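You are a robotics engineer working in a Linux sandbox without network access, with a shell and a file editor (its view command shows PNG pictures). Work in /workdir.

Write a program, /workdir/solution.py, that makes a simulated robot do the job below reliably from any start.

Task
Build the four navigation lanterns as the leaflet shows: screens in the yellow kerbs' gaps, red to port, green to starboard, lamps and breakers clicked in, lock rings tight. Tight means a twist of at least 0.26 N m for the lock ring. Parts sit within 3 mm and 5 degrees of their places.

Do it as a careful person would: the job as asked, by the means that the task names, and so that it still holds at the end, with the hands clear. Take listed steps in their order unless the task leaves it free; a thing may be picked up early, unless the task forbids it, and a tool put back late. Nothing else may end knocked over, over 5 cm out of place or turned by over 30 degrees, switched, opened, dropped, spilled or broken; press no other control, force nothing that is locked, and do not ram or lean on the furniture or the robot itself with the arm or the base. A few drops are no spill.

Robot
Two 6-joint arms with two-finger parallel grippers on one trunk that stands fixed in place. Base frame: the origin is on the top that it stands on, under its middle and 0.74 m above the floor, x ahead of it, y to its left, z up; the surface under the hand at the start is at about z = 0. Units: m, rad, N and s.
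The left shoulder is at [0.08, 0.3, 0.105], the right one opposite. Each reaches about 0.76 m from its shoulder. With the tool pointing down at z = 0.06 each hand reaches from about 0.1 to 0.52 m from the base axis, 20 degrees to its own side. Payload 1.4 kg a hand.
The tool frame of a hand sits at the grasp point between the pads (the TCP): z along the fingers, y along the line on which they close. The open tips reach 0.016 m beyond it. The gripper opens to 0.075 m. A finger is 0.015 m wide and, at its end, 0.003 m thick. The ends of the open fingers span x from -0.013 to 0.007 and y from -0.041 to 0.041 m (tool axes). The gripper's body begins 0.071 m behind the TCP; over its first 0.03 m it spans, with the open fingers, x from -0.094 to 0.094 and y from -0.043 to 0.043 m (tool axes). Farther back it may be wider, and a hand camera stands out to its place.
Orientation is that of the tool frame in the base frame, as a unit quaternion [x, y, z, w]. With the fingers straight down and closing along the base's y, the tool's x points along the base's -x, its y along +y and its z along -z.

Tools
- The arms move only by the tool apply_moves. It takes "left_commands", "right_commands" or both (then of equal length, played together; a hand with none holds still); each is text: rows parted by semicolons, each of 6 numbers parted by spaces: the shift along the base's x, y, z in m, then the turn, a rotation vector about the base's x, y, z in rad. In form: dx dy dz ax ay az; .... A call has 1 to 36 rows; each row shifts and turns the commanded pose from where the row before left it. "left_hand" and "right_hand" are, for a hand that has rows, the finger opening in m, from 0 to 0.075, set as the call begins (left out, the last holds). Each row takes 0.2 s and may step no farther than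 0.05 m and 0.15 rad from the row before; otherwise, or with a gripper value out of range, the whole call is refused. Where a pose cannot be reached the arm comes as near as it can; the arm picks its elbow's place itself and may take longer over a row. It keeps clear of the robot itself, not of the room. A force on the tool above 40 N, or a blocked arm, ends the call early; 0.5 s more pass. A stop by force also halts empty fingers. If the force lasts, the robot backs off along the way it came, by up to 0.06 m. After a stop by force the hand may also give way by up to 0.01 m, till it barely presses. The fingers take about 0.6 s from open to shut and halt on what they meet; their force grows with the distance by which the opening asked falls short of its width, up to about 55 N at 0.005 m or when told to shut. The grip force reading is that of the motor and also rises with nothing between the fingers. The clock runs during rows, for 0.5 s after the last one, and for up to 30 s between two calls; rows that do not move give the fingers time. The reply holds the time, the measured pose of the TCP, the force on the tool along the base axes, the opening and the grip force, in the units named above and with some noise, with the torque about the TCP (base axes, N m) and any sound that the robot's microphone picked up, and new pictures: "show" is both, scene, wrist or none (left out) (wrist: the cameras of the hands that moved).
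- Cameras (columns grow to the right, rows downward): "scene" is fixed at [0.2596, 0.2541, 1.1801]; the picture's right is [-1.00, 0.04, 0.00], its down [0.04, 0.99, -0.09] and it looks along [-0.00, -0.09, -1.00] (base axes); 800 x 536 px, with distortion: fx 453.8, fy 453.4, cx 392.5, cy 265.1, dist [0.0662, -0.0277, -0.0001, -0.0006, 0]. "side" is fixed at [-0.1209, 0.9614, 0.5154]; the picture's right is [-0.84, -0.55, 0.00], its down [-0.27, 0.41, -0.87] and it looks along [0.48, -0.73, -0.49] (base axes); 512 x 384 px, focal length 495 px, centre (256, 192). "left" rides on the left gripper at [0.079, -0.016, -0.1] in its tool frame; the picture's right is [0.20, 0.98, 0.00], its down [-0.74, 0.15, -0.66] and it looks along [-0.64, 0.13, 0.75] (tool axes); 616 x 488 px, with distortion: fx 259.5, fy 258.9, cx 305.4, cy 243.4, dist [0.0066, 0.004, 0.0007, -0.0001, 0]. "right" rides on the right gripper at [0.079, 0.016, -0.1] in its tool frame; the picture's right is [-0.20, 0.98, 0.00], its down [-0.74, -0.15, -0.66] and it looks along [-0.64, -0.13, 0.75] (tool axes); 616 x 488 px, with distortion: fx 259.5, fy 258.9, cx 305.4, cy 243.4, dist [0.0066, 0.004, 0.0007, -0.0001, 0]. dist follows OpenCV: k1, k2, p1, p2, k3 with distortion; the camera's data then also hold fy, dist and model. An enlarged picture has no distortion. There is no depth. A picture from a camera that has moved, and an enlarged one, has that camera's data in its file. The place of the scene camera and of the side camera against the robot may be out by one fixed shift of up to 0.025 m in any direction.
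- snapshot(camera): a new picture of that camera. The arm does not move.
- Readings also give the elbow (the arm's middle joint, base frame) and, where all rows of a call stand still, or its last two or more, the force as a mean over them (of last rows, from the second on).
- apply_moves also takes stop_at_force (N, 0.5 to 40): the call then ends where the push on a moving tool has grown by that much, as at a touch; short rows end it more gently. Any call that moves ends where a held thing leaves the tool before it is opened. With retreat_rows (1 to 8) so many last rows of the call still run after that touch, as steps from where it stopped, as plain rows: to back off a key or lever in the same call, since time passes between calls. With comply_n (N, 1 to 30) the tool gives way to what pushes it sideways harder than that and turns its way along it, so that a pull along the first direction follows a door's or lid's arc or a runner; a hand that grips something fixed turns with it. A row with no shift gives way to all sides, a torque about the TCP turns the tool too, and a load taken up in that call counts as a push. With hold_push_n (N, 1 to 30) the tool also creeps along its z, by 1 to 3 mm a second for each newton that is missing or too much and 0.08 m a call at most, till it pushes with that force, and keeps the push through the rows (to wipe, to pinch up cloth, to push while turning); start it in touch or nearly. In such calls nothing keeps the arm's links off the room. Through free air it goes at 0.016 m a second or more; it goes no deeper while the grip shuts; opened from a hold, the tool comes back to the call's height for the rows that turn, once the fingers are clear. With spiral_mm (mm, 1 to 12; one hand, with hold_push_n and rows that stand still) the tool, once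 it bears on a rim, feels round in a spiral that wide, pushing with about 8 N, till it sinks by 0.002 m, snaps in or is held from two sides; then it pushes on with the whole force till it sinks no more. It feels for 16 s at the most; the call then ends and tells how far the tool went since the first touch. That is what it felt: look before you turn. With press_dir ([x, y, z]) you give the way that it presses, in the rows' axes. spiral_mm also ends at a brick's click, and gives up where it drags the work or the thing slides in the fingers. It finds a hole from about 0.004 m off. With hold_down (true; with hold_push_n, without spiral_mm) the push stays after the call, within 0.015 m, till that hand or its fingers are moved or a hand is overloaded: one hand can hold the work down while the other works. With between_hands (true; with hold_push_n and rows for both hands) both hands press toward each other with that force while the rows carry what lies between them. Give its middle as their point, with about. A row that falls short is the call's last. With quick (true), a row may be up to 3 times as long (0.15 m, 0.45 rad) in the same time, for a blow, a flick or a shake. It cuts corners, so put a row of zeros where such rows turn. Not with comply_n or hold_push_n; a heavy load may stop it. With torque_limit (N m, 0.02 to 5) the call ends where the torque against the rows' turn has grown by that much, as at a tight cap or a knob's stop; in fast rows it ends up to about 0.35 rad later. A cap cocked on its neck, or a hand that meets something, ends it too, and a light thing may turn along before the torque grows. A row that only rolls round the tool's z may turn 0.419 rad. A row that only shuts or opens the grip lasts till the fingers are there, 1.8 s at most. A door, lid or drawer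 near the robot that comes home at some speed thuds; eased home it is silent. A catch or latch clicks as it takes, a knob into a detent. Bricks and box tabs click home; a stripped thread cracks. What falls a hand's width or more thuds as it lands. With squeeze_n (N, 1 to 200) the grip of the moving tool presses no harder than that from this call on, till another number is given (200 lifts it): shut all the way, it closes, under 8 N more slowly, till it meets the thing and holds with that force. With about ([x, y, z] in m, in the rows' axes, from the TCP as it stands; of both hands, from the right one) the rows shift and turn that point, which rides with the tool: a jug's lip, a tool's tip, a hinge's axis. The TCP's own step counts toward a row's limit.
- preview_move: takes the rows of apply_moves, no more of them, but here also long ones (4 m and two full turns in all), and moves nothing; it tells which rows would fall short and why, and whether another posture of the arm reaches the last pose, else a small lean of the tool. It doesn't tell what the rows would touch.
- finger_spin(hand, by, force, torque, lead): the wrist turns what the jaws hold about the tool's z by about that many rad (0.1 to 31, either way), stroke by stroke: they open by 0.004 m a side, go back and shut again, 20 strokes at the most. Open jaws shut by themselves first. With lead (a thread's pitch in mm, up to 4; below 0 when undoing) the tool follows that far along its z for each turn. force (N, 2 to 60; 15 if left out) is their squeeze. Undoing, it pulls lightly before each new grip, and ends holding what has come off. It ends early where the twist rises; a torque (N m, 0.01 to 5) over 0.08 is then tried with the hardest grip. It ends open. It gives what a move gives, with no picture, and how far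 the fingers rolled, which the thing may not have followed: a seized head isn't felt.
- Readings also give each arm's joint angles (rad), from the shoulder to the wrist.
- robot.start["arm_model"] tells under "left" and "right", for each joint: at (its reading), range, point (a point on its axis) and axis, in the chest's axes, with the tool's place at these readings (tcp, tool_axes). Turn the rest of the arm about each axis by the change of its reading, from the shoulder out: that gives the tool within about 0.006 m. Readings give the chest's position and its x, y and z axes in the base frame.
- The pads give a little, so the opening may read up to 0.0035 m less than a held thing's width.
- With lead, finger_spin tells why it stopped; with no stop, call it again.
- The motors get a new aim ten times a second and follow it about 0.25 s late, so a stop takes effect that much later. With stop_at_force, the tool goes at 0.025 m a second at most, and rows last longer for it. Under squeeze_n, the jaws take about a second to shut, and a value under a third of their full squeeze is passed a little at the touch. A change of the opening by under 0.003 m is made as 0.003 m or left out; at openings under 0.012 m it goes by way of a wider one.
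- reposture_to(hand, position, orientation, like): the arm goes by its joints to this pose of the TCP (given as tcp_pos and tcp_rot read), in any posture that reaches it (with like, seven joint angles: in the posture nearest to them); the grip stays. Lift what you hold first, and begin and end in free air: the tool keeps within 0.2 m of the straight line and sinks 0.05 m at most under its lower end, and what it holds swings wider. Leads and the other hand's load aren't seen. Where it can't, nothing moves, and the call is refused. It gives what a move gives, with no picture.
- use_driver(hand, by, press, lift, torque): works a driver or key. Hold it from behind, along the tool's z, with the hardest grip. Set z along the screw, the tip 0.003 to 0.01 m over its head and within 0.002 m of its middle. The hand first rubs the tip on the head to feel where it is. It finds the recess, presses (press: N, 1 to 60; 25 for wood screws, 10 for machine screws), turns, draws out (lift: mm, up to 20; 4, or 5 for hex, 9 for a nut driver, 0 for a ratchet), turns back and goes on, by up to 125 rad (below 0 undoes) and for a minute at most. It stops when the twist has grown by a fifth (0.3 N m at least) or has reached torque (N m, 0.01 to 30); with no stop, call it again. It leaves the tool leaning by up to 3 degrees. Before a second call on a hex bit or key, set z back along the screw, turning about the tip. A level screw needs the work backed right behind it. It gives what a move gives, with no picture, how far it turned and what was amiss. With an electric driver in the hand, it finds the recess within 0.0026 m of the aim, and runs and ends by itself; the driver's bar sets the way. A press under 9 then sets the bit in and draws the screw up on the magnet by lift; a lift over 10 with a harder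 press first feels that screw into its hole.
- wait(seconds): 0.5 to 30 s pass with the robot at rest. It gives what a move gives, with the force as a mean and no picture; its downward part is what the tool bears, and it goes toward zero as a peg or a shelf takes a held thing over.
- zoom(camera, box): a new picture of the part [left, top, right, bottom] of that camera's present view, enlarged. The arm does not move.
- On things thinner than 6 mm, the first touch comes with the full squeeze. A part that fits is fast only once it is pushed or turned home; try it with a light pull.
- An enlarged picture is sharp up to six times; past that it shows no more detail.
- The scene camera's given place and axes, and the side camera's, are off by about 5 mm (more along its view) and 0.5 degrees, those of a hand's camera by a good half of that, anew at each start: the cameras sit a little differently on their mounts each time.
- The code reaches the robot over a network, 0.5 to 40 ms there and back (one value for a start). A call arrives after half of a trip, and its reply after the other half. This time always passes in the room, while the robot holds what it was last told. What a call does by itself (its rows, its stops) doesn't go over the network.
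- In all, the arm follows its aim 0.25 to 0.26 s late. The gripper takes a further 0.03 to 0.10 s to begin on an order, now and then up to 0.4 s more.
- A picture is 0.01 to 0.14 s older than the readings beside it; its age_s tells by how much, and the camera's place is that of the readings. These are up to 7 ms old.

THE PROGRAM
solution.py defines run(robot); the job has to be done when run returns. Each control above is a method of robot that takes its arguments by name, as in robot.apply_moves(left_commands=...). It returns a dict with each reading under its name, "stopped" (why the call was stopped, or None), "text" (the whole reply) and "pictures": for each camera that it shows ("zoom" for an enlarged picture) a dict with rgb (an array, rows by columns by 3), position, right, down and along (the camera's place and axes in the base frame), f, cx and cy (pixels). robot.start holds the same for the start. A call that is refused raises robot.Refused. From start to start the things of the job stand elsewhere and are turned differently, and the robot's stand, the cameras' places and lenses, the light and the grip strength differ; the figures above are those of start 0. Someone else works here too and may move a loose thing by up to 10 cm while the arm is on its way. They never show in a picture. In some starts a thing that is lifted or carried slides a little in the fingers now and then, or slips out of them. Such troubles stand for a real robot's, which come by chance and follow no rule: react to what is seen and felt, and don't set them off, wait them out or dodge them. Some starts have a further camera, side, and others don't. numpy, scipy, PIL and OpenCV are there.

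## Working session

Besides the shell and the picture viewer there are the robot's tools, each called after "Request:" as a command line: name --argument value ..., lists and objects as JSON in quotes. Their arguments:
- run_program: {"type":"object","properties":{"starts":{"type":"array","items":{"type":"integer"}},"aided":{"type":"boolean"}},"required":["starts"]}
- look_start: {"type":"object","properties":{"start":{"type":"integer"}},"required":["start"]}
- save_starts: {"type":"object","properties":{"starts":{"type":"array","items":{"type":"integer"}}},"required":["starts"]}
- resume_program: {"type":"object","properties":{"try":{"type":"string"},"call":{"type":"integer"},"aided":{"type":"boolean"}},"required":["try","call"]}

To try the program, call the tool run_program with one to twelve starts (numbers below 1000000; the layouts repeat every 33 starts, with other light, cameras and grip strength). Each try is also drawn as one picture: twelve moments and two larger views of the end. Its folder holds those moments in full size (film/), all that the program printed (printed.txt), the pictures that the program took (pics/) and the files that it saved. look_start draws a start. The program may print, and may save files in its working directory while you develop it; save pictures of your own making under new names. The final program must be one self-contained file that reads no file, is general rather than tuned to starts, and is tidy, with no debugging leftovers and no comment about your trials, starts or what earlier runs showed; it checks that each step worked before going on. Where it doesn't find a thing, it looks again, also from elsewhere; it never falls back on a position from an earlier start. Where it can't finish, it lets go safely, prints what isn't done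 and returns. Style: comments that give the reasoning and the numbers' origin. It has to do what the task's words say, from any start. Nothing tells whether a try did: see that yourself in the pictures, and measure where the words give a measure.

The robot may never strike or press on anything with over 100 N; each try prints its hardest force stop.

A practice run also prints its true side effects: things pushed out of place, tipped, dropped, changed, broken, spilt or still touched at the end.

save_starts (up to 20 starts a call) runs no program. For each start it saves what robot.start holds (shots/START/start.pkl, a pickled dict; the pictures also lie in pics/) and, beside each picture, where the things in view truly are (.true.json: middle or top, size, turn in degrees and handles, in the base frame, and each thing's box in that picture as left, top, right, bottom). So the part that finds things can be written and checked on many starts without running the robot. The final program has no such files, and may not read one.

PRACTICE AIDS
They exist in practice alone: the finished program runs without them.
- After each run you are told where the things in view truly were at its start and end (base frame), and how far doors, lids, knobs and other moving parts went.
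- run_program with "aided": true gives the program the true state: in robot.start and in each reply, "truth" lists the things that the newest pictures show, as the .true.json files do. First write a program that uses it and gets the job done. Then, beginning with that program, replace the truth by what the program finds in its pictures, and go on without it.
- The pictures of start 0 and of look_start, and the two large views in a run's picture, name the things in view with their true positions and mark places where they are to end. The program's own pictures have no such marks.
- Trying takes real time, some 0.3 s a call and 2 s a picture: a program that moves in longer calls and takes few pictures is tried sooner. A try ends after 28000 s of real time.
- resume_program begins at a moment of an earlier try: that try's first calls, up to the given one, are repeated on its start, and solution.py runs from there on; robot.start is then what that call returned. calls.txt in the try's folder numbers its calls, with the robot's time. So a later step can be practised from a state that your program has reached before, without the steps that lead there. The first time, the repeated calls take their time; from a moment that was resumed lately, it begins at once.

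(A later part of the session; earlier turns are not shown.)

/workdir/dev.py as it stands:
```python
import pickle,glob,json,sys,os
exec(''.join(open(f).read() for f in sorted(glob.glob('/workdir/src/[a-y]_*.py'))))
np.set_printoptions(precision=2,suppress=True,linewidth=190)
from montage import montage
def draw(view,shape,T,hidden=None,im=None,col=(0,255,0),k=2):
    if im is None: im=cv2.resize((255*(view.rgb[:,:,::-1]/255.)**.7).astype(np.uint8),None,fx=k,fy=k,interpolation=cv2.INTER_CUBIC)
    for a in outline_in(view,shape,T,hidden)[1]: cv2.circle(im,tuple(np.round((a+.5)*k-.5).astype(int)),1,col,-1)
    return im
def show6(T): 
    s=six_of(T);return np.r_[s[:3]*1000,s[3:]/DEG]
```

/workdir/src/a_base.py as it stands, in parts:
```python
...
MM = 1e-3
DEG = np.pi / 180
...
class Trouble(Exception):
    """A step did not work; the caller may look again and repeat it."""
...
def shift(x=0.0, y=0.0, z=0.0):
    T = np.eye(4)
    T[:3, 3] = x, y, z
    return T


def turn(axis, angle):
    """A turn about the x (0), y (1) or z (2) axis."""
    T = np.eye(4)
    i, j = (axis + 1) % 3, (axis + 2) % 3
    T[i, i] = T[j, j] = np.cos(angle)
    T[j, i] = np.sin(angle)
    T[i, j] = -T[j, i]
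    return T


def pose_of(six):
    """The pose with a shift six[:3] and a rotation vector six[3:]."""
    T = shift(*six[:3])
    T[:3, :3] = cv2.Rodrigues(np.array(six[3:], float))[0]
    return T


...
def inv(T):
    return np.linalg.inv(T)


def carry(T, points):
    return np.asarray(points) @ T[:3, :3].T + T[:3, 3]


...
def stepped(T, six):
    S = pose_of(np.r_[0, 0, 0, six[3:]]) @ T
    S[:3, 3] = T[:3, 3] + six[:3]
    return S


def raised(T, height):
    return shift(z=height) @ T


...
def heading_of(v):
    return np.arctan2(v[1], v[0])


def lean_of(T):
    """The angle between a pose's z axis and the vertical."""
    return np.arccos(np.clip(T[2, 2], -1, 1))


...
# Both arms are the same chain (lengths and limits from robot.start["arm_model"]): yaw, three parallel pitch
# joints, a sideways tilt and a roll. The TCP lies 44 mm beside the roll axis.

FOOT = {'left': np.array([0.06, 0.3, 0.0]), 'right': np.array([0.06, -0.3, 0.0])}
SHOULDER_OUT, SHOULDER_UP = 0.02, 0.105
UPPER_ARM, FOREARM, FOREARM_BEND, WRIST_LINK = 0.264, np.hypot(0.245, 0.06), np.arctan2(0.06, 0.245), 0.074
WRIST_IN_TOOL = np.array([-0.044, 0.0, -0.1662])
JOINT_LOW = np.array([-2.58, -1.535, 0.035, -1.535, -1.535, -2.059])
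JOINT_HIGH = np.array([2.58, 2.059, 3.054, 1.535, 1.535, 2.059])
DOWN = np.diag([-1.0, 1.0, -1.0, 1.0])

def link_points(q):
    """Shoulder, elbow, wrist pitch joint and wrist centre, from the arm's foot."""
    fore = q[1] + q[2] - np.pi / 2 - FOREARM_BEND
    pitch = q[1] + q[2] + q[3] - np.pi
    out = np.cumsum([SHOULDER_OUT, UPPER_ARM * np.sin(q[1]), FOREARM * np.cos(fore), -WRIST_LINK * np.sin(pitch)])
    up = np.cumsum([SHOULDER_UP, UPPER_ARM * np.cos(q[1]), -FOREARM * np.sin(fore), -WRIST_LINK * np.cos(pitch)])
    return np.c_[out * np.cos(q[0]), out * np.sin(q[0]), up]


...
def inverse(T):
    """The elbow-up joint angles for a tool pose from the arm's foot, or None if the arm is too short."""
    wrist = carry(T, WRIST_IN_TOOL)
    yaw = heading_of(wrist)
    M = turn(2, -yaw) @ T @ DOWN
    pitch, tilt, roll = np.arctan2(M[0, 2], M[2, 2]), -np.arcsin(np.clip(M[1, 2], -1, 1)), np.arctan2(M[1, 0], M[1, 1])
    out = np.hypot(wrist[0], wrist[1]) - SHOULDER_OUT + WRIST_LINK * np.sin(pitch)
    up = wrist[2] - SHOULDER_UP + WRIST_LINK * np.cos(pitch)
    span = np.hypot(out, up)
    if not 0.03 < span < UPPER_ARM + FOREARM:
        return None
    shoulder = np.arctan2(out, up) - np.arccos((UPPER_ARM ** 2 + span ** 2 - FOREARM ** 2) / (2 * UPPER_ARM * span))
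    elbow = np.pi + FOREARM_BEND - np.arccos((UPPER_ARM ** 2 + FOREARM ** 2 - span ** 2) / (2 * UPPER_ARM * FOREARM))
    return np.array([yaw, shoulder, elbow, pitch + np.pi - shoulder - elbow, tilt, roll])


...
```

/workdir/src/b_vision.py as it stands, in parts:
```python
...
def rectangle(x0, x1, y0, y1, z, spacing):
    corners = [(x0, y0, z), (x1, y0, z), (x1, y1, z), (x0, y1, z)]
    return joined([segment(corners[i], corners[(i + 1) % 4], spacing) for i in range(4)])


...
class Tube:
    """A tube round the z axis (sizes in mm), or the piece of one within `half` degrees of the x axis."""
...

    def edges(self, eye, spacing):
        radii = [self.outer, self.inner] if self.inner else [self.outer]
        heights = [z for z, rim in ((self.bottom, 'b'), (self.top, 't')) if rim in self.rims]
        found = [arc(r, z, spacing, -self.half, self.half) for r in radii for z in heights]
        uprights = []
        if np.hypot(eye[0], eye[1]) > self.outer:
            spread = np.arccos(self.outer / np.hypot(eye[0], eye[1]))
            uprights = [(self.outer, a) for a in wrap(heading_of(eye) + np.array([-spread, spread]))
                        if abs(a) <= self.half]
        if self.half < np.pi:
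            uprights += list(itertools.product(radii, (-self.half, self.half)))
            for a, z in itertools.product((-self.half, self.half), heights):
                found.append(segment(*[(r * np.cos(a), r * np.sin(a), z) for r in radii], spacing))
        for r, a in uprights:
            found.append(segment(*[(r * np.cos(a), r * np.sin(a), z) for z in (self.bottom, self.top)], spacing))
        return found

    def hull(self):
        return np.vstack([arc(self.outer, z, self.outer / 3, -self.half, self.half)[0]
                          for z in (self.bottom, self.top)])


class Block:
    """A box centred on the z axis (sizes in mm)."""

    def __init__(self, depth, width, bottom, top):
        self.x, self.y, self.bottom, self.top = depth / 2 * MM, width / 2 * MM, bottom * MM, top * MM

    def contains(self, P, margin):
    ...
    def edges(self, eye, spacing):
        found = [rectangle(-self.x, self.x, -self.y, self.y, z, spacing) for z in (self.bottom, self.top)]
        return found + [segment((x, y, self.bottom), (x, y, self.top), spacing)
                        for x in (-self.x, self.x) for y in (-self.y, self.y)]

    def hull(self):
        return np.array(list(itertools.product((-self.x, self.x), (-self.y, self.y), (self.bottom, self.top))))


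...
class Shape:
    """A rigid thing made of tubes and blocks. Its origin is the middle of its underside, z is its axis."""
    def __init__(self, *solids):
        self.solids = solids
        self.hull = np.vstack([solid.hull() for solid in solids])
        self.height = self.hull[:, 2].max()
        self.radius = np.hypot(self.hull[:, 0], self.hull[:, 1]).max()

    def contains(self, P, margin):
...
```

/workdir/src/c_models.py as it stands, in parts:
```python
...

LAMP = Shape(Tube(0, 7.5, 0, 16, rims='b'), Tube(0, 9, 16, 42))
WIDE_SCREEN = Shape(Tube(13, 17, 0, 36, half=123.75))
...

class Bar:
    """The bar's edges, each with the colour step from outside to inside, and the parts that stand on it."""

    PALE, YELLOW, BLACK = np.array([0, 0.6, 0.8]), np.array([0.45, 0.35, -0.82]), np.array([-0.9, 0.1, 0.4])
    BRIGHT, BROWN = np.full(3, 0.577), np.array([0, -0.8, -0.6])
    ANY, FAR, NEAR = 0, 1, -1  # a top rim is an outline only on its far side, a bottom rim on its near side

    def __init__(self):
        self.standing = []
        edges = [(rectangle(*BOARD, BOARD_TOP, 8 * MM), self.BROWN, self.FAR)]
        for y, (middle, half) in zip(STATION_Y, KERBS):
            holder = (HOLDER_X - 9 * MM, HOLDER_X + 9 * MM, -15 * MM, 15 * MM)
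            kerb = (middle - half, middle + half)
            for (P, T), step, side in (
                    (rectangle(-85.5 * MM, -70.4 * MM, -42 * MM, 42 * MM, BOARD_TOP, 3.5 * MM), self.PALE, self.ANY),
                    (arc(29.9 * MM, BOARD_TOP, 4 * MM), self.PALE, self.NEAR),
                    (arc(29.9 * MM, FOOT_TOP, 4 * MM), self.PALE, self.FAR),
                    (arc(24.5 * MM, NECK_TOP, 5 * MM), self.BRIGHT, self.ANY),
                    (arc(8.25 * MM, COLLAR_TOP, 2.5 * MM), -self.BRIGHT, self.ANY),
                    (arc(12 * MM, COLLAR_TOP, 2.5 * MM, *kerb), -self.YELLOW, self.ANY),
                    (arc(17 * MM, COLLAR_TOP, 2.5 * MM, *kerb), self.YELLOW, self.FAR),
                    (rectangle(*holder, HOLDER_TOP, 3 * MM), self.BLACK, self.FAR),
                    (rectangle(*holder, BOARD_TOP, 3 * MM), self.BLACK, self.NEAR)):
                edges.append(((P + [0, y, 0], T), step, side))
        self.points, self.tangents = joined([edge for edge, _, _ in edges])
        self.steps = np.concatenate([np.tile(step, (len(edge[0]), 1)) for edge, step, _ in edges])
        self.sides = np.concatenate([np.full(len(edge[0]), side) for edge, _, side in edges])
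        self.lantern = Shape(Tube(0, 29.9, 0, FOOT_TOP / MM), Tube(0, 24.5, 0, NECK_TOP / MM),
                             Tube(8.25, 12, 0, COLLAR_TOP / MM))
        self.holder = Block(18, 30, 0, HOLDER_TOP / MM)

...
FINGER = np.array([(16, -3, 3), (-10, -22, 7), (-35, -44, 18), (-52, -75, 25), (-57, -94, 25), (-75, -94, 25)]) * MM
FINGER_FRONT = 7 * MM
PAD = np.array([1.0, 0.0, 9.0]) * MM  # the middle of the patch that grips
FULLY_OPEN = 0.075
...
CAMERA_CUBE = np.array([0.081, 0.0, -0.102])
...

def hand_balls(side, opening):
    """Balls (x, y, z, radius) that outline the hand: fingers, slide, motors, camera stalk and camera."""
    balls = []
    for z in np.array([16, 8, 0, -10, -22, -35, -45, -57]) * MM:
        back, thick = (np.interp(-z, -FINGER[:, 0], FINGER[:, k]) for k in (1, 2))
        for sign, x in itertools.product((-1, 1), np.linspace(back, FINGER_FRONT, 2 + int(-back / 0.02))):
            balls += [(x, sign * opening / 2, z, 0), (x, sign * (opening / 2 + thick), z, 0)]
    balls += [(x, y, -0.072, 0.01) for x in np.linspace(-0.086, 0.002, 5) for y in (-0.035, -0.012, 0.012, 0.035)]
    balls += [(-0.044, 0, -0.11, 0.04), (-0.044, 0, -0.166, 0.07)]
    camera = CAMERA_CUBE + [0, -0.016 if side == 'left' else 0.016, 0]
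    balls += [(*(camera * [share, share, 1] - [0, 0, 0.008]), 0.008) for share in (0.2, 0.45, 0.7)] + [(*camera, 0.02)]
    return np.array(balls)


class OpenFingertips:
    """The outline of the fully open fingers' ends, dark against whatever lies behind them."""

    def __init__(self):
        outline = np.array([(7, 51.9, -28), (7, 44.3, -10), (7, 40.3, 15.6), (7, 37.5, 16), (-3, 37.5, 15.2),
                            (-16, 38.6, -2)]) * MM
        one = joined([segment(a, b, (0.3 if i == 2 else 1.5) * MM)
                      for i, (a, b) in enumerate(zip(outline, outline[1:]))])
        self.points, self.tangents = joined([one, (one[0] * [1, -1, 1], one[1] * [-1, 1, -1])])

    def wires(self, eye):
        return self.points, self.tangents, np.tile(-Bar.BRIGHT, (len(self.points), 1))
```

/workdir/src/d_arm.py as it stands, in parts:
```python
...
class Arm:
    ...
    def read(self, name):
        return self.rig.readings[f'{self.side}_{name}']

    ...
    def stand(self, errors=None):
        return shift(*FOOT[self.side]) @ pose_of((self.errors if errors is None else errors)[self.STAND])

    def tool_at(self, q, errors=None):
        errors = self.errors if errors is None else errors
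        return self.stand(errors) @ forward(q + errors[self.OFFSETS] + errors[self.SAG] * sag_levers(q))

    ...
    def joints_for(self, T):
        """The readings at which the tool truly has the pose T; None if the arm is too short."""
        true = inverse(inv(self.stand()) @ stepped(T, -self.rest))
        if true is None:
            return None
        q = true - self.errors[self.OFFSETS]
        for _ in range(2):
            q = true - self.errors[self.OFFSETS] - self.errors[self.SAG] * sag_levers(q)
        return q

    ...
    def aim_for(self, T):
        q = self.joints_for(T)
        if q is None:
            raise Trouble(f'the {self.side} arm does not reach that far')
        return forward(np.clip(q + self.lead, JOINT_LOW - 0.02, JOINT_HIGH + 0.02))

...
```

View /workdir/tmp/a.png

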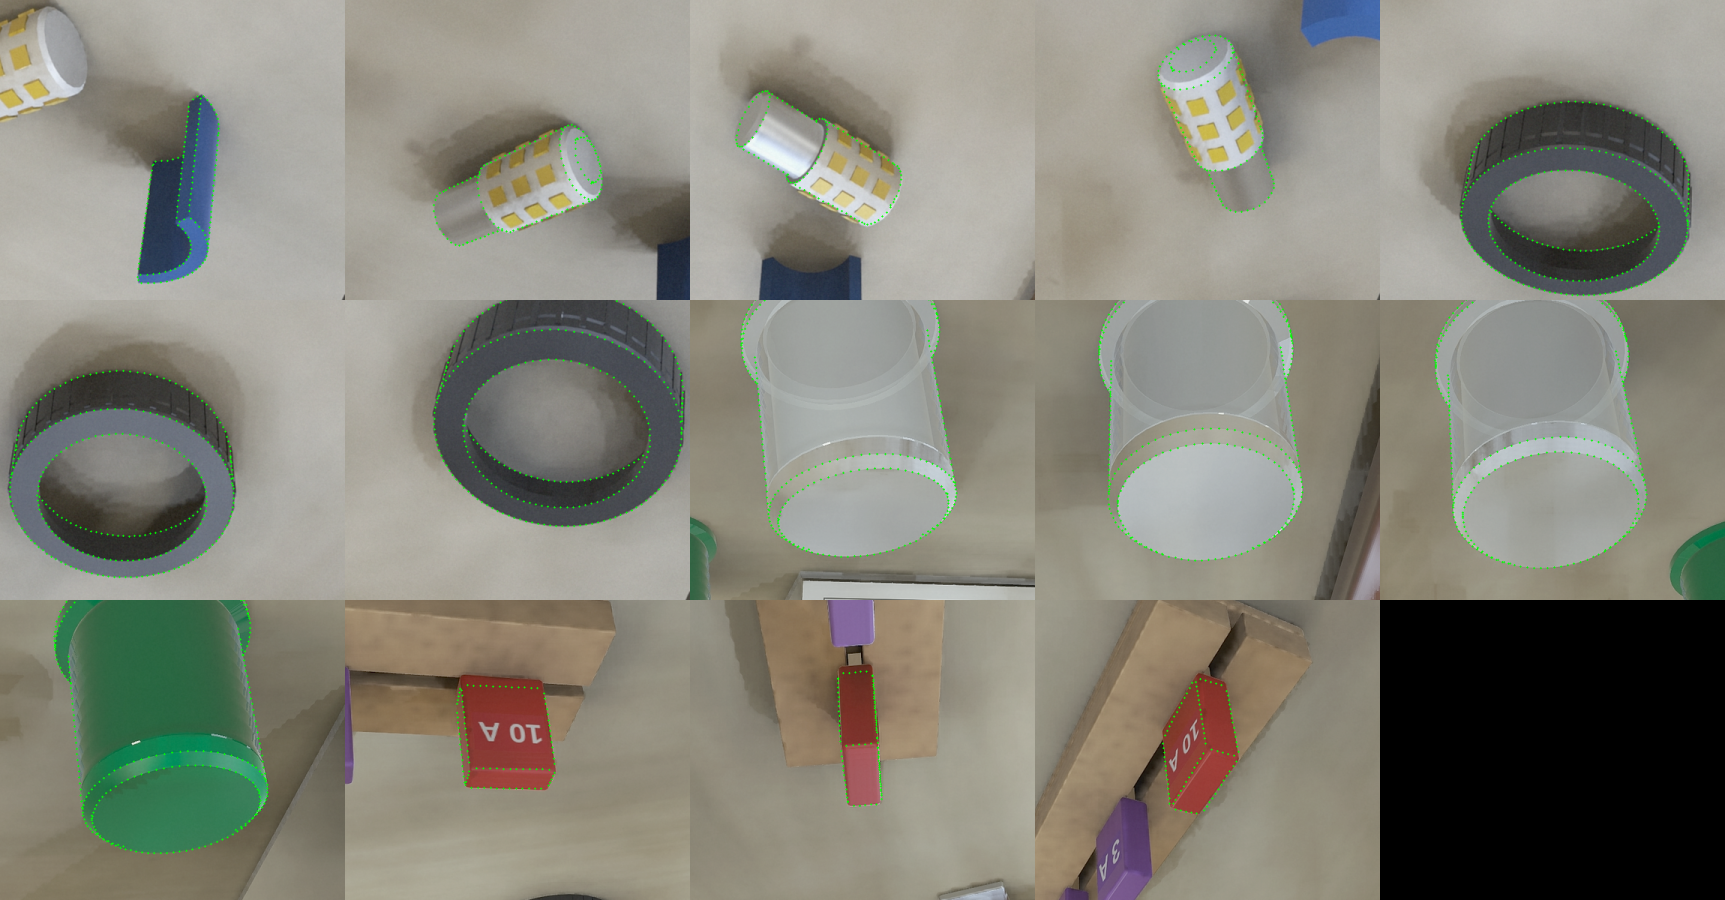

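```bash
cd /workdir && python3 - <<'E'
s=open('src/a_base.py').read()
s=s[:s.index('def link_points')]
s=s.replace('''    """A turn about the x (0), y (1) or z (2) axis."""
    T = np.eye(4)
    i, j = (axis + 1) % 3, (axis + 2) % 3
    T[i, i] = T[j, j] = np.cos(angle)
    T[j, i] = np.sin(angle)
    T[i, j] = -T[j, i]
    return T
''','''    """A turn about the x (0), y (1) or z (2) axis; an array of angles gives an array of turns."""
    T = np.zeros(np.shape(angle) + (4, 4))
    i, j = (axis + 1) % 3, (axis + 2) % 3
    T[..., axis, axis] = T[..., 3, 3] = 1
    T[..., i, i] = T[..., j, j] = np.cos(angle)
    T[..., j, i] = np.sin(angle)
    T[..., i, j] = -T[..., j, i]
    return T
''')
s=s.replace('''    return np.asarray(points) @ T[:3, :3].T + T[:3, 3]
''','''    """Points given in the frame T, in the outer frame; an array of frames carries them once each."""
    points = np.asarray(points)
    return points @ np.swapaxes(T[..., :3, :3], -1, -2) + (T[..., None, :3, 3] if points.ndim > 1 else T[..., :3, 3])
''')
s=s.replace('''    S = pose_of(np.r_[0, 0, 0, six[3:]]) @ T
    S[:3, 3] = T[:3, 3] + six[:3]
''','''    S = pose_of(np.r_[0, 0, 0, six[3:]]) @ T
    S[..., :3, 3] = T[..., :3, 3] + six[:3]
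''')
s=s.replace("return np.arctan2(v[1], v[0])","return np.arctan2(v[..., 1], v[..., 0])").replace("np.clip(T[2, 2], -1, 1)","np.clip(T[..., 2, 2], -1, 1)")
s=s.replace("# joints, a sideways tilt and a roll. The TCP lies 44 mm beside the roll axis.","# joints, a sideways tilt and a roll. The TCP lies 44 mm beside the roll axis. All functions also take arrays.")
s+='''def pitch_of(q):
    return q[..., 1:4].sum(axis=-1) - np.pi


def link_points(q):
    """Shoulder, elbow, wrist pitch joint and wrist centre, from the arm's foot."""
    upper, fore, pitch = q[..., 1], q[..., 1] + q[..., 2] - np.pi / 2 - FOREARM_BEND, pitch_of(q)
    out = np.stack([SHOULDER_OUT + 0 * upper, UPPER_ARM * np.sin(upper), FOREARM * np.cos(fore),
                    -WRIST_LINK * np.sin(pitch)], axis=-1).cumsum(axis=-1)
    up = np.stack([SHOULDER_UP + 0 * upper, UPPER_ARM * np.cos(upper), -FOREARM * np.sin(fore),
                   -WRIST_LINK * np.cos(pitch)], axis=-1).cumsum(axis=-1)
    return np.stack([out * np.cos(q[..., :1]), out * np.sin(q[..., :1]), up], axis=-1)


def forward(q):
    """The tool's pose from the arm's foot."""
    T = turn(2, q[..., 0]) @ turn(1, pitch_of(q)) @ turn(0, q[..., 4]) @ turn(2, q[..., 5]) @ DOWN
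    T[..., :3, 3] = link_points(q)[..., 3, :] - T[..., :3, :3] @ WRIST_IN_TOOL
    return T


def arm_plane_joints(out, up, pitch):
    """The three pitch joints, elbow up, for a wrist centre at (out, up); NaN where the arm is too short."""
    out, up = out - SHOULDER_OUT + WRIST_LINK * np.sin(pitch), up - SHOULDER_UP + WRIST_LINK * np.cos(pitch)
    span = np.hypot(out, up)
    span = np.where((span > 0.03) & (span < UPPER_ARM + FOREARM), span, np.nan)
    shoulder = np.arctan2(out, up) - np.arccos((UPPER_ARM ** 2 + span ** 2 - FOREARM ** 2) / (2 * UPPER_ARM * span))
    elbow = np.pi + FOREARM_BEND - np.arccos((UPPER_ARM ** 2 + FOREARM ** 2 - span ** 2) / (2 * UPPER_ARM * FOREARM))
    return shoulder, elbow, pitch + np.pi - shoulder - elbow


def inverse(T):
    """The joint angles for a tool pose from the arm's foot."""
    wrist = carry(T, WRIST_IN_TOOL)
    yaw = heading_of(wrist)
    M = turn(2, -yaw) @ T @ DOWN
    pitch, roll = np.arctan2(M[..., 0, 2], M[..., 2, 2]), np.arctan2(M[..., 1, 0], M[..., 1, 1])
    in_plane = arm_plane_joints(np.hypot(wrist[..., 0], wrist[..., 1]), wrist[..., 2], pitch)
    return np.stack([yaw, *in_plane, -np.arcsin(np.clip(M[..., 1, 2], -1, 1)), roll], axis=-1)


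def slack_of(q):
    """How far (rad) a posture is from the nearest joint limit and from a stretched elbow; below 0 if beyond."""
    slack = np.minimum(q - JOINT_LOW, JOINT_HIGH - q).min(axis=-1)
    return np.nan_to_num(np.minimum(slack, (q[..., 2] - FOREARM_BEND - 0.3) / 3), nan=-1.0)


def sag_levers(q):
    """How far (m, level) the weight beyond each joint hangs out from it; the links sag in proportion."""
    in_plane = q * [0, 1, 1, 1, 1, 1]
    shoulder, elbow, knuckle, _ = np.moveaxis(link_points(in_plane)[..., 0], -1, 0)
    out, aside, _ = np.moveaxis(carry(forward(in_plane), [-0.035, 0.0, -0.11]), -1, 0)
    return np.stack([0 * out, knuckle - shoulder, out - elbow, out - knuckle, -aside * np.cos(pitch_of(q)), 0 * out],
                    axis=-1)


def joint_distance(a, b):
    """A measure (rad) of how far the tool turns and travels between two postures."""
    change = b - a
    return max(np.linalg.norm([change[0], change[1:4].sum(), change[4], change[5]]), 1.5 * np.abs(change[:3]).max())
'''
open('src/a_base.py','w').write(s)

s=open('src/d_arm.py').read()
s=s.replace('''is too short."""
        true = inverse(inv(self.stand()) @ stepped(T, -self.rest))
        if true is None:
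            return None
''','''is too short."""
        true = inverse(inv(self.stand()) @ stepped(T, -self.rest))
''').replace("the pose T; None if","the pose T; NaN if").replace("        if q is None:\n","        if np.isnan(q).any():\n")
open('src/d_arm.py','w').write(s)

s=open('src/c_models.py').read()
a=s.index('LAMP = Shape');b=s.index('class Bar:')
s=s[:a]+'''LAMP = Shape(Tube(0, 7.3, 0, 16, rims='b'), Tube(0, 8.75, 16, 40.5), Tube(0, 7.4, 40.5, 42, rims='t'))
WIDE_SCREEN = Shape(Tube(13, 17, 0, 36, half=123.5))
MEDIUM_SCREEN = Shape(Tube(13, 17, 0, 36, half=112.3))
NARROW_SCREEN = Shape(Tube(13, 17, 0, 36, half=67.2))
LENS = Shape(Tube(0, 24, 0, 2.8), Tube(0, 21, 2.8, 48, rims='t'), Tube(0, 19, 48, 50, rims='t'))
RING = Shape(Tube(26.3, 28.6, 0, 10.8, rims='b'), Tube(21.7, 28.6, 10.8, 14, rims='t'))
BREAKER = Shape(Block(3, 15, 0, 10, drawn=False), Block(7.8, 19.8, 10, 34))


'''+s[b:]
s=s.replace("PAD = np.array([1.0, 0.0, 9.0]) * MM  # the middle of the patch that grips","PAD = np.array([2.0, 0.0, 12.0]) * MM  # the fingers toe in a little, so they grip here, close to the tips")
a=s.index('def hand_balls');b=s.index('class OpenFingertips')
s=s[:a]+'''def hand_balls(side):
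    """Balls that outline the shut hand: x, y, z, radius, and how far each moves in y as the opening grows."""
    balls = []
    for z in np.array([16, 8, 0, -10, -22, -35, -45, -57]) * MM:
        back, thick = (np.interp(-z, -FINGER[:, 0], FINGER[:, k]) for k in (1, 2))
        for sign, x in itertools.product((-1, 1), np.linspace(back, FINGER_FRONT, 2 + int(-back / 0.02))):
            balls += [(x, 0, z, 0, sign / 2), (x, sign * thick, z, 0, sign / 2)]
    balls += [(x, y, -0.07, 0.01, 0) for x in np.linspace(-0.086, 0.002, 5) for y in (-0.035, -0.012, 0.012, 0.035)]
    balls += [(-0.044, 0, -0.11, 0.04, 0), (*WRIST_IN_TOOL, 0.06, 0)]
    camera = CAMERA_CUBE + [0, -0.016 if side == 'left' else 0.016, 0]
    balls += [(*(camera * [share, share, 1] - [0, 0, 0.008]), 0.008, 0) for share in (0.2, 0.45, 0.7)]
    balls = np.array(balls + [(*camera, 0.02, 0)])
    balls[:, 3] += 0.03 * np.linalg.norm(balls[:, :3] - PAD, axis=1)  # the outline is less sure far from the pads
    return balls


'''+s[b:]
s=s.replace("        self.standing = []\n","")
open('src/c_models.py','w').write(s)

s=open('src/b_vision.py').read()
s=s.replace('''    def __init__(self, depth, width, bottom, top):
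        self.x, self.y, self.bottom, self.top = depth / 2 * MM, width / 2 * MM, bottom * MM, top * MM
''','''    def __init__(self, depth, width, bottom, top, drawn=True):
        self.x, self.y, self.bottom, self.top = depth / 2 * MM, width / 2 * MM, bottom * MM, top * MM
        self.drawn = drawn
''').replace('''    def edges(self, eye, spacing):
        found = [rectangle(''','''    def edges(self, eye, spacing):
        if not self.drawn:
            return []
        found = [rectangle(''')
s=s.replace('''        self.height = self.hull[:, 2].max()
''','''        self.height = self.hull[:, 2].max()
        self.middle = (self.hull.min(axis=0) + self.hull.max(axis=0)) / 2
''')
open('src/b_vision.py','w').write(s)
E
cat > src/e_plan.py <<'E'

# ------------------------------------------------------------------------------------------- ways to hold a part

class Kind:
    """A kind of part: its shape, the turns that leave it looking the same, how it can rest and how it is held.

    A pinch is a point (x, y in mm) of the cross-section, the heading of the tool's back (degrees) and a width (mm).
    The tool may lean about the line on which the fingers close by any angle: over a standing part it leans little,
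    over a lying one by about a right angle. Half of that serves both, and so stands a lying part up.
    """

    LEANS = np.array([0, 6, 14, 24, 35, 45, 52, 65, 78, 90, 105, 120, 135, 155, 180, -8, -20, -33, -40, -45, -50, -60,
                      -75, -90, -105, -120, -135, -155]) * DEG

    def __init__(self, name, shape, pinches, heights, symmetries, rests, squeeze):
        """`heights` (mm): where the pads go when the hand comes from the part's top, side and bottom."""
        self.name, self.shape, self.symmetries, self.rests, self.squeeze = name, shape, symmetries, rests, squeeze
        self.round = len(symmetries) > 2
        grips, self.widths, self.leans = [], [], []
        for (x, y, heading, width), lean in itertools.product(pinches, self.LEANS):
            height = np.interp(abs(lean) / DEG, [0, 45, 90, 135, 180], heights)
            grips.append(shift(x * MM, y * MM, height * MM) @ turn(2, heading * DEG) @ turn(1, -lean) @ DOWN
                         @ shift(*-PAD))
            self.widths.append(width * MM)
            self.leans.append(lean)
        self.grips, self.widths, self.leans = np.array(grips), np.array(self.widths), np.array(self.leans)


def resting(shape, T):
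    """A shape turned by T, with its middle over the origin and its lowest point on the bench."""
    x, y, _ = carry(T, shape.middle)
    return shift(-x, -y, -carry(T, shape.hull)[:, 2].min()) @ T


def screen_pinches(shape):
    """Across the outside, wherever the two touching lines fit on the pads together; and across the wall."""
    tube = shape.solids[0]
    pinches = []
    for heading in np.arange(0, 360, 12):
        along, across = turn(2, heading * DEG)[:2, :2].T
        touches = [np.clip(heading_of(sign * across), -tube.half, tube.half) for sign in (-1, 1)]
        first, second = (tube.outer / MM * np.array([np.cos(a), np.sin(a)]) for a in touches)
        if abs((second - first) @ along) < 5:
            pinches.append((*(first + second) / 2, heading, (second - first) @ across))
    return pinches


SPINS = turn(2, np.arange(0, 360, 15) * DEG)
ON_SIDE, ON_HEAD = turn(1, np.pi / 2), turn(1, np.pi)


def screen_kind(name, shape):
    return Kind(name, shape, screen_pinches(shape), (24, 24, 18, 12, 12),
                np.array([np.eye(4), shift(z=shape.height) @ turn(0, np.pi)]),
                [resting(shape, T) for T in (np.eye(4), ON_SIDE, inv(ON_SIDE))], 15)


LAMPS = Kind('lamp', LAMP, [(0, 0, 0, 18)], (28, 33, 27, 22, 22), SPINS,
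             [resting(LAMP, T) for T in (np.eye(4), ON_SIDE, ON_HEAD)], 30)
SCREENS = [screen_kind('wide screen', WIDE_SCREEN), screen_kind('narrow screen', NARROW_SCREEN),
           screen_kind('medium screen', MEDIUM_SCREEN)]
# A lens on its side rests on its flange and its top rim, 3.8 degrees from level.
LENSES = Kind('lens', LENS, [(0, 0, 0, 42)], (32, 35, 27, 18, 18), SPINS,
              [resting(LENS, T) for T in (np.eye(4), turn(1, 93.8 * DEG), ON_HEAD)], 20)
RINGS = Kind('lock ring', RING, [(0, 0, 0, 58)], (7, 8, 7, 6, 7), SPINS,
             [resting(RING, T) for T in (np.eye(4), ON_SIDE, ON_HEAD)], 25)
BREAKERS = Kind('breaker', BREAKER, [(0, 0, 0, 20), (0, 0, 90, 8)], (24, 26, 22, 18, 18), SPINS[::12],
                [resting(BREAKER, T) for T in (ON_SIDE, turn(0, np.pi / 2), ON_HEAD)], 40)


class Part:
    def __init__(self, kind, colour, pose):
        self.kind, self.shape, self.colour, self.pose = kind, kind.shape, colour, pose
        self.built = False

    def middle(self):
        return carry(self.pose, self.shape.middle)

    def __str__(self):
        return f'{self.colour} {self.kind.name}'.strip()


class Hold:
    """A part in the fingers: its pose in the tool's frame, and the opening that the grip showed."""

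    def __init__(self, part, pose, width):
        self.part, self.shape, self.pose, self.width = part, part.shape, pose, width


# ---------------------------------------------------------------------------------------------------- clearance

class Prism:
    """An obstacle: a box in its own frame, with its outline widened all round by a radius."""

    def __init__(self, pose, half_x, half_y, radius, bottom, top):
        self.pose, self.inverse = pose, inv(pose)
        self.half, self.radius = np.array([half_x, half_y, (top - bottom) / 2]), radius
        self.middle = np.array([0.0, 0.0, (top + bottom) / 2])

    def distance(self, P):
        beyond = np.abs(P @ self.inverse[:3, :3].T + (self.inverse[:3, 3] - self.middle)) - self.half
        aside = np.maximum(beyond[..., :2], 0)
        aside = np.hypot(aside[..., 0], aside[..., 1]) + np.minimum(beyond[..., :2].max(axis=-1), 0) - self.radius
        above = beyond[..., 2]
        return np.hypot(np.maximum(aside, 0), np.maximum(above, 0)) + np.minimum(np.maximum(aside, above), 0)


def post(x, y, radius, top):
    return Prism(shift(x, y), 0, 0, radius, -0.05, top)


def prism_round(shape, pose):
    """The obstacle that a part makes."""
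    half = np.ptp(shape.hull, axis=0) / 2
    radius = 0 if shape is BREAKER else half[:2].min()
    return Prism(pose @ shift(*shape.middle[:2]), half[0] - radius, half[1] - radius, radius, 0, shape.height)


def clearance(centres, radii, obstacles):
    """The least gap between some obstacles and each set of balls; beyond 3 cm it isn't worked out."""
    gap = np.full(len(centres), 0.03)
    if len(centres):
        anchor = centres[0]
        spread = np.linalg.norm(centres - anchor, axis=-1).max(axis=0) + radii
        for obstacle in obstacles:
            near = obstacle.distance(anchor) < spread + 0.03
            if near.any():
                gap = np.minimum(gap, (obstacle.distance(centres[:, near]) - radii[near]).min(axis=1))
    return gap


def body_balls(arm, q, tools, openings):
    """Centres and radii of balls that outline an arm in some postures."""
    hand = hand_outline(arm.side)
    centres = carry(tools, hand[:, :3]) + (tools[:, None, :3, 1] * hand[:, 4:] * np.reshape(openings, (-1, 1, 1)))
    joints = carry(arm.stand(), link_points(q))
    links = [joints[:, k] + share * (joints[:, k + 1] - joints[:, k]) for k in (0, 1) for share in (0.25, 0.5, 0.75, 1)]
    return np.concatenate([centres, np.stack(links, axis=1)], axis=1), np.r_[hand[:, 3], [0.045] * len(links)]


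# ------------------------------------------------------------------------------------------------------ planning

class Place:
    """A pose for a part, the height to which it is lifted straight from there, and how the arms can hold it so."""

    def __init__(self, pose, rise, penalty=0.0, station=None):
        self.pose, self.rise, self.penalty, self.station = pose, rise, penalty, station
        self.costs = self.tools = None  # for each arm and grip: the cost, and the best of the alike tool poses

    def rate(self, kind, arms, obstacles, lean_cost=1.0):
        tools = (self.pose @ kind.symmetries)[None] @ kind.grips[:, None]
        openings = np.broadcast_to(free_opening(kind.widths)[:, None], tools.shape[:2])
        lean = np.pi - lean_of(tools)
        self.costs, self.tools = [], []
        for arm in arms:
            cost = np.full(tools.shape[:2], np.inf)
            fit = (lean < 58 * DEG) & (np.abs(tools[..., 2, 1]) < np.sin(16 * DEG))
            q = arm.joints_for(tools[fit])
            slack = np.minimum(slack_of(q), slack_of(arm.joints_for(raised(tools[fit], self.rise))))
            reached = slack > 1.5 * DEG
            fit[fit] = reached
            centres, radii = body_balls(arm, q[reached], tools[fit], openings[fit])
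            above = centres[..., 2] - radii
            tips, rest = above[:, :16].min(axis=1), above[:, 16:].min(axis=1)
            gap = np.minimum(clearance(centres, radii, obstacles), np.minimum(rest, 3 * tips))
            # Each term is about 1 where it begins to matter: a 45 degree lean, a 5 mm gap, 3 degrees from a limit.
            cost[fit] = np.where(gap > 2.5 * MM, lean_cost * (lean[fit] / (45 * DEG)) ** 2
                                 + (5 * MM / np.maximum(gap, MM)) ** 2 + (3 * DEG / slack[reached]) ** 2
                                 + 8 * np.abs(tools[fit][:, 2, 1]) + 0.1 * q[reached, 5] ** 2, np.inf)
            self.costs.append(cost.min(axis=1))
            self.tools.append(tools[np.arange(len(tools)), cost.argmin(axis=1)])
        self.costs = np.array(self.costs)
        return self


def free_opening(width):
    """The opening at which the fingers pass a part with room to spare."""
    return np.minimum(width + 14 * MM, FULLY_OPEN)


class Transfer:
    """The best way to take a part from one place to another in one grip."""

    EFFORT = 6.0  # of one more grip, in the units of a grip's cost

    def __init__(self, start, end):
        costs = start.costs + end.costs
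        self.arm, self.grip = np.unravel_index(costs.argmin(), costs.shape)
        self.start, self.end, self.cost = start, end, costs.min() + end.penalty + self.EFFORT


def cheapest_route(start, goals, relays):
    """The transfers that bring a part to one of the goals, by way of up to three relay places."""
    best = {place: [Transfer(start, place)] for place in goals + relays}
    total = lambda route: sum(transfer.cost for transfer in route)
    for _ in range(3):
        reached = [place for place in relays if np.isfinite(total(best[place]))]
        if reached:
            so_far = np.array([total(best[place]) + place.costs.ravel() for place in reached])
            for place in goals + relays:
                via = reached[(so_far + place.costs.ravel()).min(axis=1).argmin()]
                best[place] = min(best[place], best[via] + [Transfer(via, place)], key=total)
    route = min((best[place] for place in goals), key=total)
    return route, total(route)


def lifted_joints(q, height, most_out=1.0):
    """A posture with the wrist raised and perhaps drawn in; the hand swings outward where the wrist demands it."""
    wrist = link_points(q)[3]
    for swing, inward in itertools.product(np.arange(0, 1.6, 0.05), np.arange(0, 0.12, 0.02)):
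        out = np.clip(np.hypot(wrist[0], wrist[1]) - inward, min(0.2, np.hypot(wrist[0], wrist[1])), most_out)
        lifted = np.r_[q[0], arm_plane_joints(out, wrist[2] + height, pitch_of(q) - swing), q[4:]]
        if slack_of(lifted) > min(slack_of(q), 2 * DEG) - 1e-6:
            return lifted
    return q


def path_gap(arm, postures, obstacles):
    """The least gap along a path, less what its ends already lack; 12 mm or more counts as free."""
    q = np.concatenate([np.linspace(a, b, 2 + int(joint_distance(a, b) / 0.04))
                        for a, b in zip(postures, postures[1:])])
    tools = arm.tool_at(q)
    centres, radii = body_balls(arm, q, tools, arm.held.width if arm.held else arm.opening)
    if arm.held:
        load = carry(tools @ arm.held.pose, arm.held.shape.hull[::2])
        centres, radii = np.concatenate([centres, load], axis=1), np.r_[radii, np.zeros(load.shape[1])]
    gap = np.minimum(np.concatenate([clearance(chunk, radii, obstacles) for chunk in np.array_split(centres, 6)]),
                     (centres[..., 2] - radii).min(axis=1))
    way = np.r_[0, np.linalg.norm(np.diff(centres, axis=0), axis=-1).max(axis=1).cumsum()]
    allowed = np.minimum(gap[0] - MM + 0.1 * way, gap[-1] - MM + 0.1 * (way[-1] - way))
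    return (gap + np.maximum(12 * MM - allowed, 0)).min()


def free_path(arm, goal, obstacles):
    """Postures that lead to `goal` clear of everything: the lowest path that does, so that a slip falls least."""
    start = arm.joints()
    paths = [[start, goal]]
    for most_out, height in itertools.product((1.0, 0.28, 0.18), (0.02, 0.04, 0.07, 0.11, 0.16)):
        up, down = lifted_joints(start, height), lifted_joints(goal, height)
        inner = [lifted_joints(q, height, most_out) for q in (start, goal)] if most_out < 1 else []
        paths.append([start, up, *inner, down, goal])
    gaps = []
    for path in paths:
        gaps.append(path_gap(arm, path, obstacles))
        if gaps[-1] >= 12 * MM:
            break
    if max(gaps) < 5 * MM:
        raise Trouble(f'the {arm.side} arm has no free way there')
    return paths[int(np.argmax(gaps))][1:]
E
sed -i 's/hand = hand_outline(arm.side)/hand = HAND_BALLS[arm.side]/' src/e_plan.py
python3 - <<'E'
s=open('/workdir/src/c_models.py').read()
s=s.replace("class OpenFingertips","HAND_BALLS = {side: hand_balls(side) for side in FOOT}\n\n\nclass OpenFingertips")
open('/workdir/src/c_models.py','w').write(s)
E
python3 t5.py | tail -3; python3 -c "
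from dev import *
for k in SCREENS: print(len(k.grips),np.array(screen_pinches(k.shape)).round(1)[:,2])
print(len(HAND_BALLS['left']))"
```

```text
24 0.91 199 [-0.58  1.15  0.12 -0.   -0.03  0.18] rest [-0.5   0.94  0.11 -0.03 -0.02  0.16] 0.59
28 0.97 288 [-0.3   1.78 -0.18  0.19 -0.27  0.09] rest [-0.26  1.61 -0.16  0.17 -0.27  0.09] 0.82
[-0.02 -0.6   0.26 -1.2   0.49 -0.96] [ 0.    0.03  0.01  0.17  0.16 -0.  ] [-1.56 -2.13 -3.08] [-0.23 -1.32 -0.03] [-1.02 -0.06  0.01] [-0.04 -0.3   0.13]
504 [  0.  12.  24.  36.  48. 132. 144. 156. 168. 180. 192. 204. 216. 228. 312. 324. 336. 348.]
56 [  0. 180.]
392 [  0.  12.  24.  36. 144. 156. 168. 180. 192. 204. 216. 324. 336. 348.]
134
```

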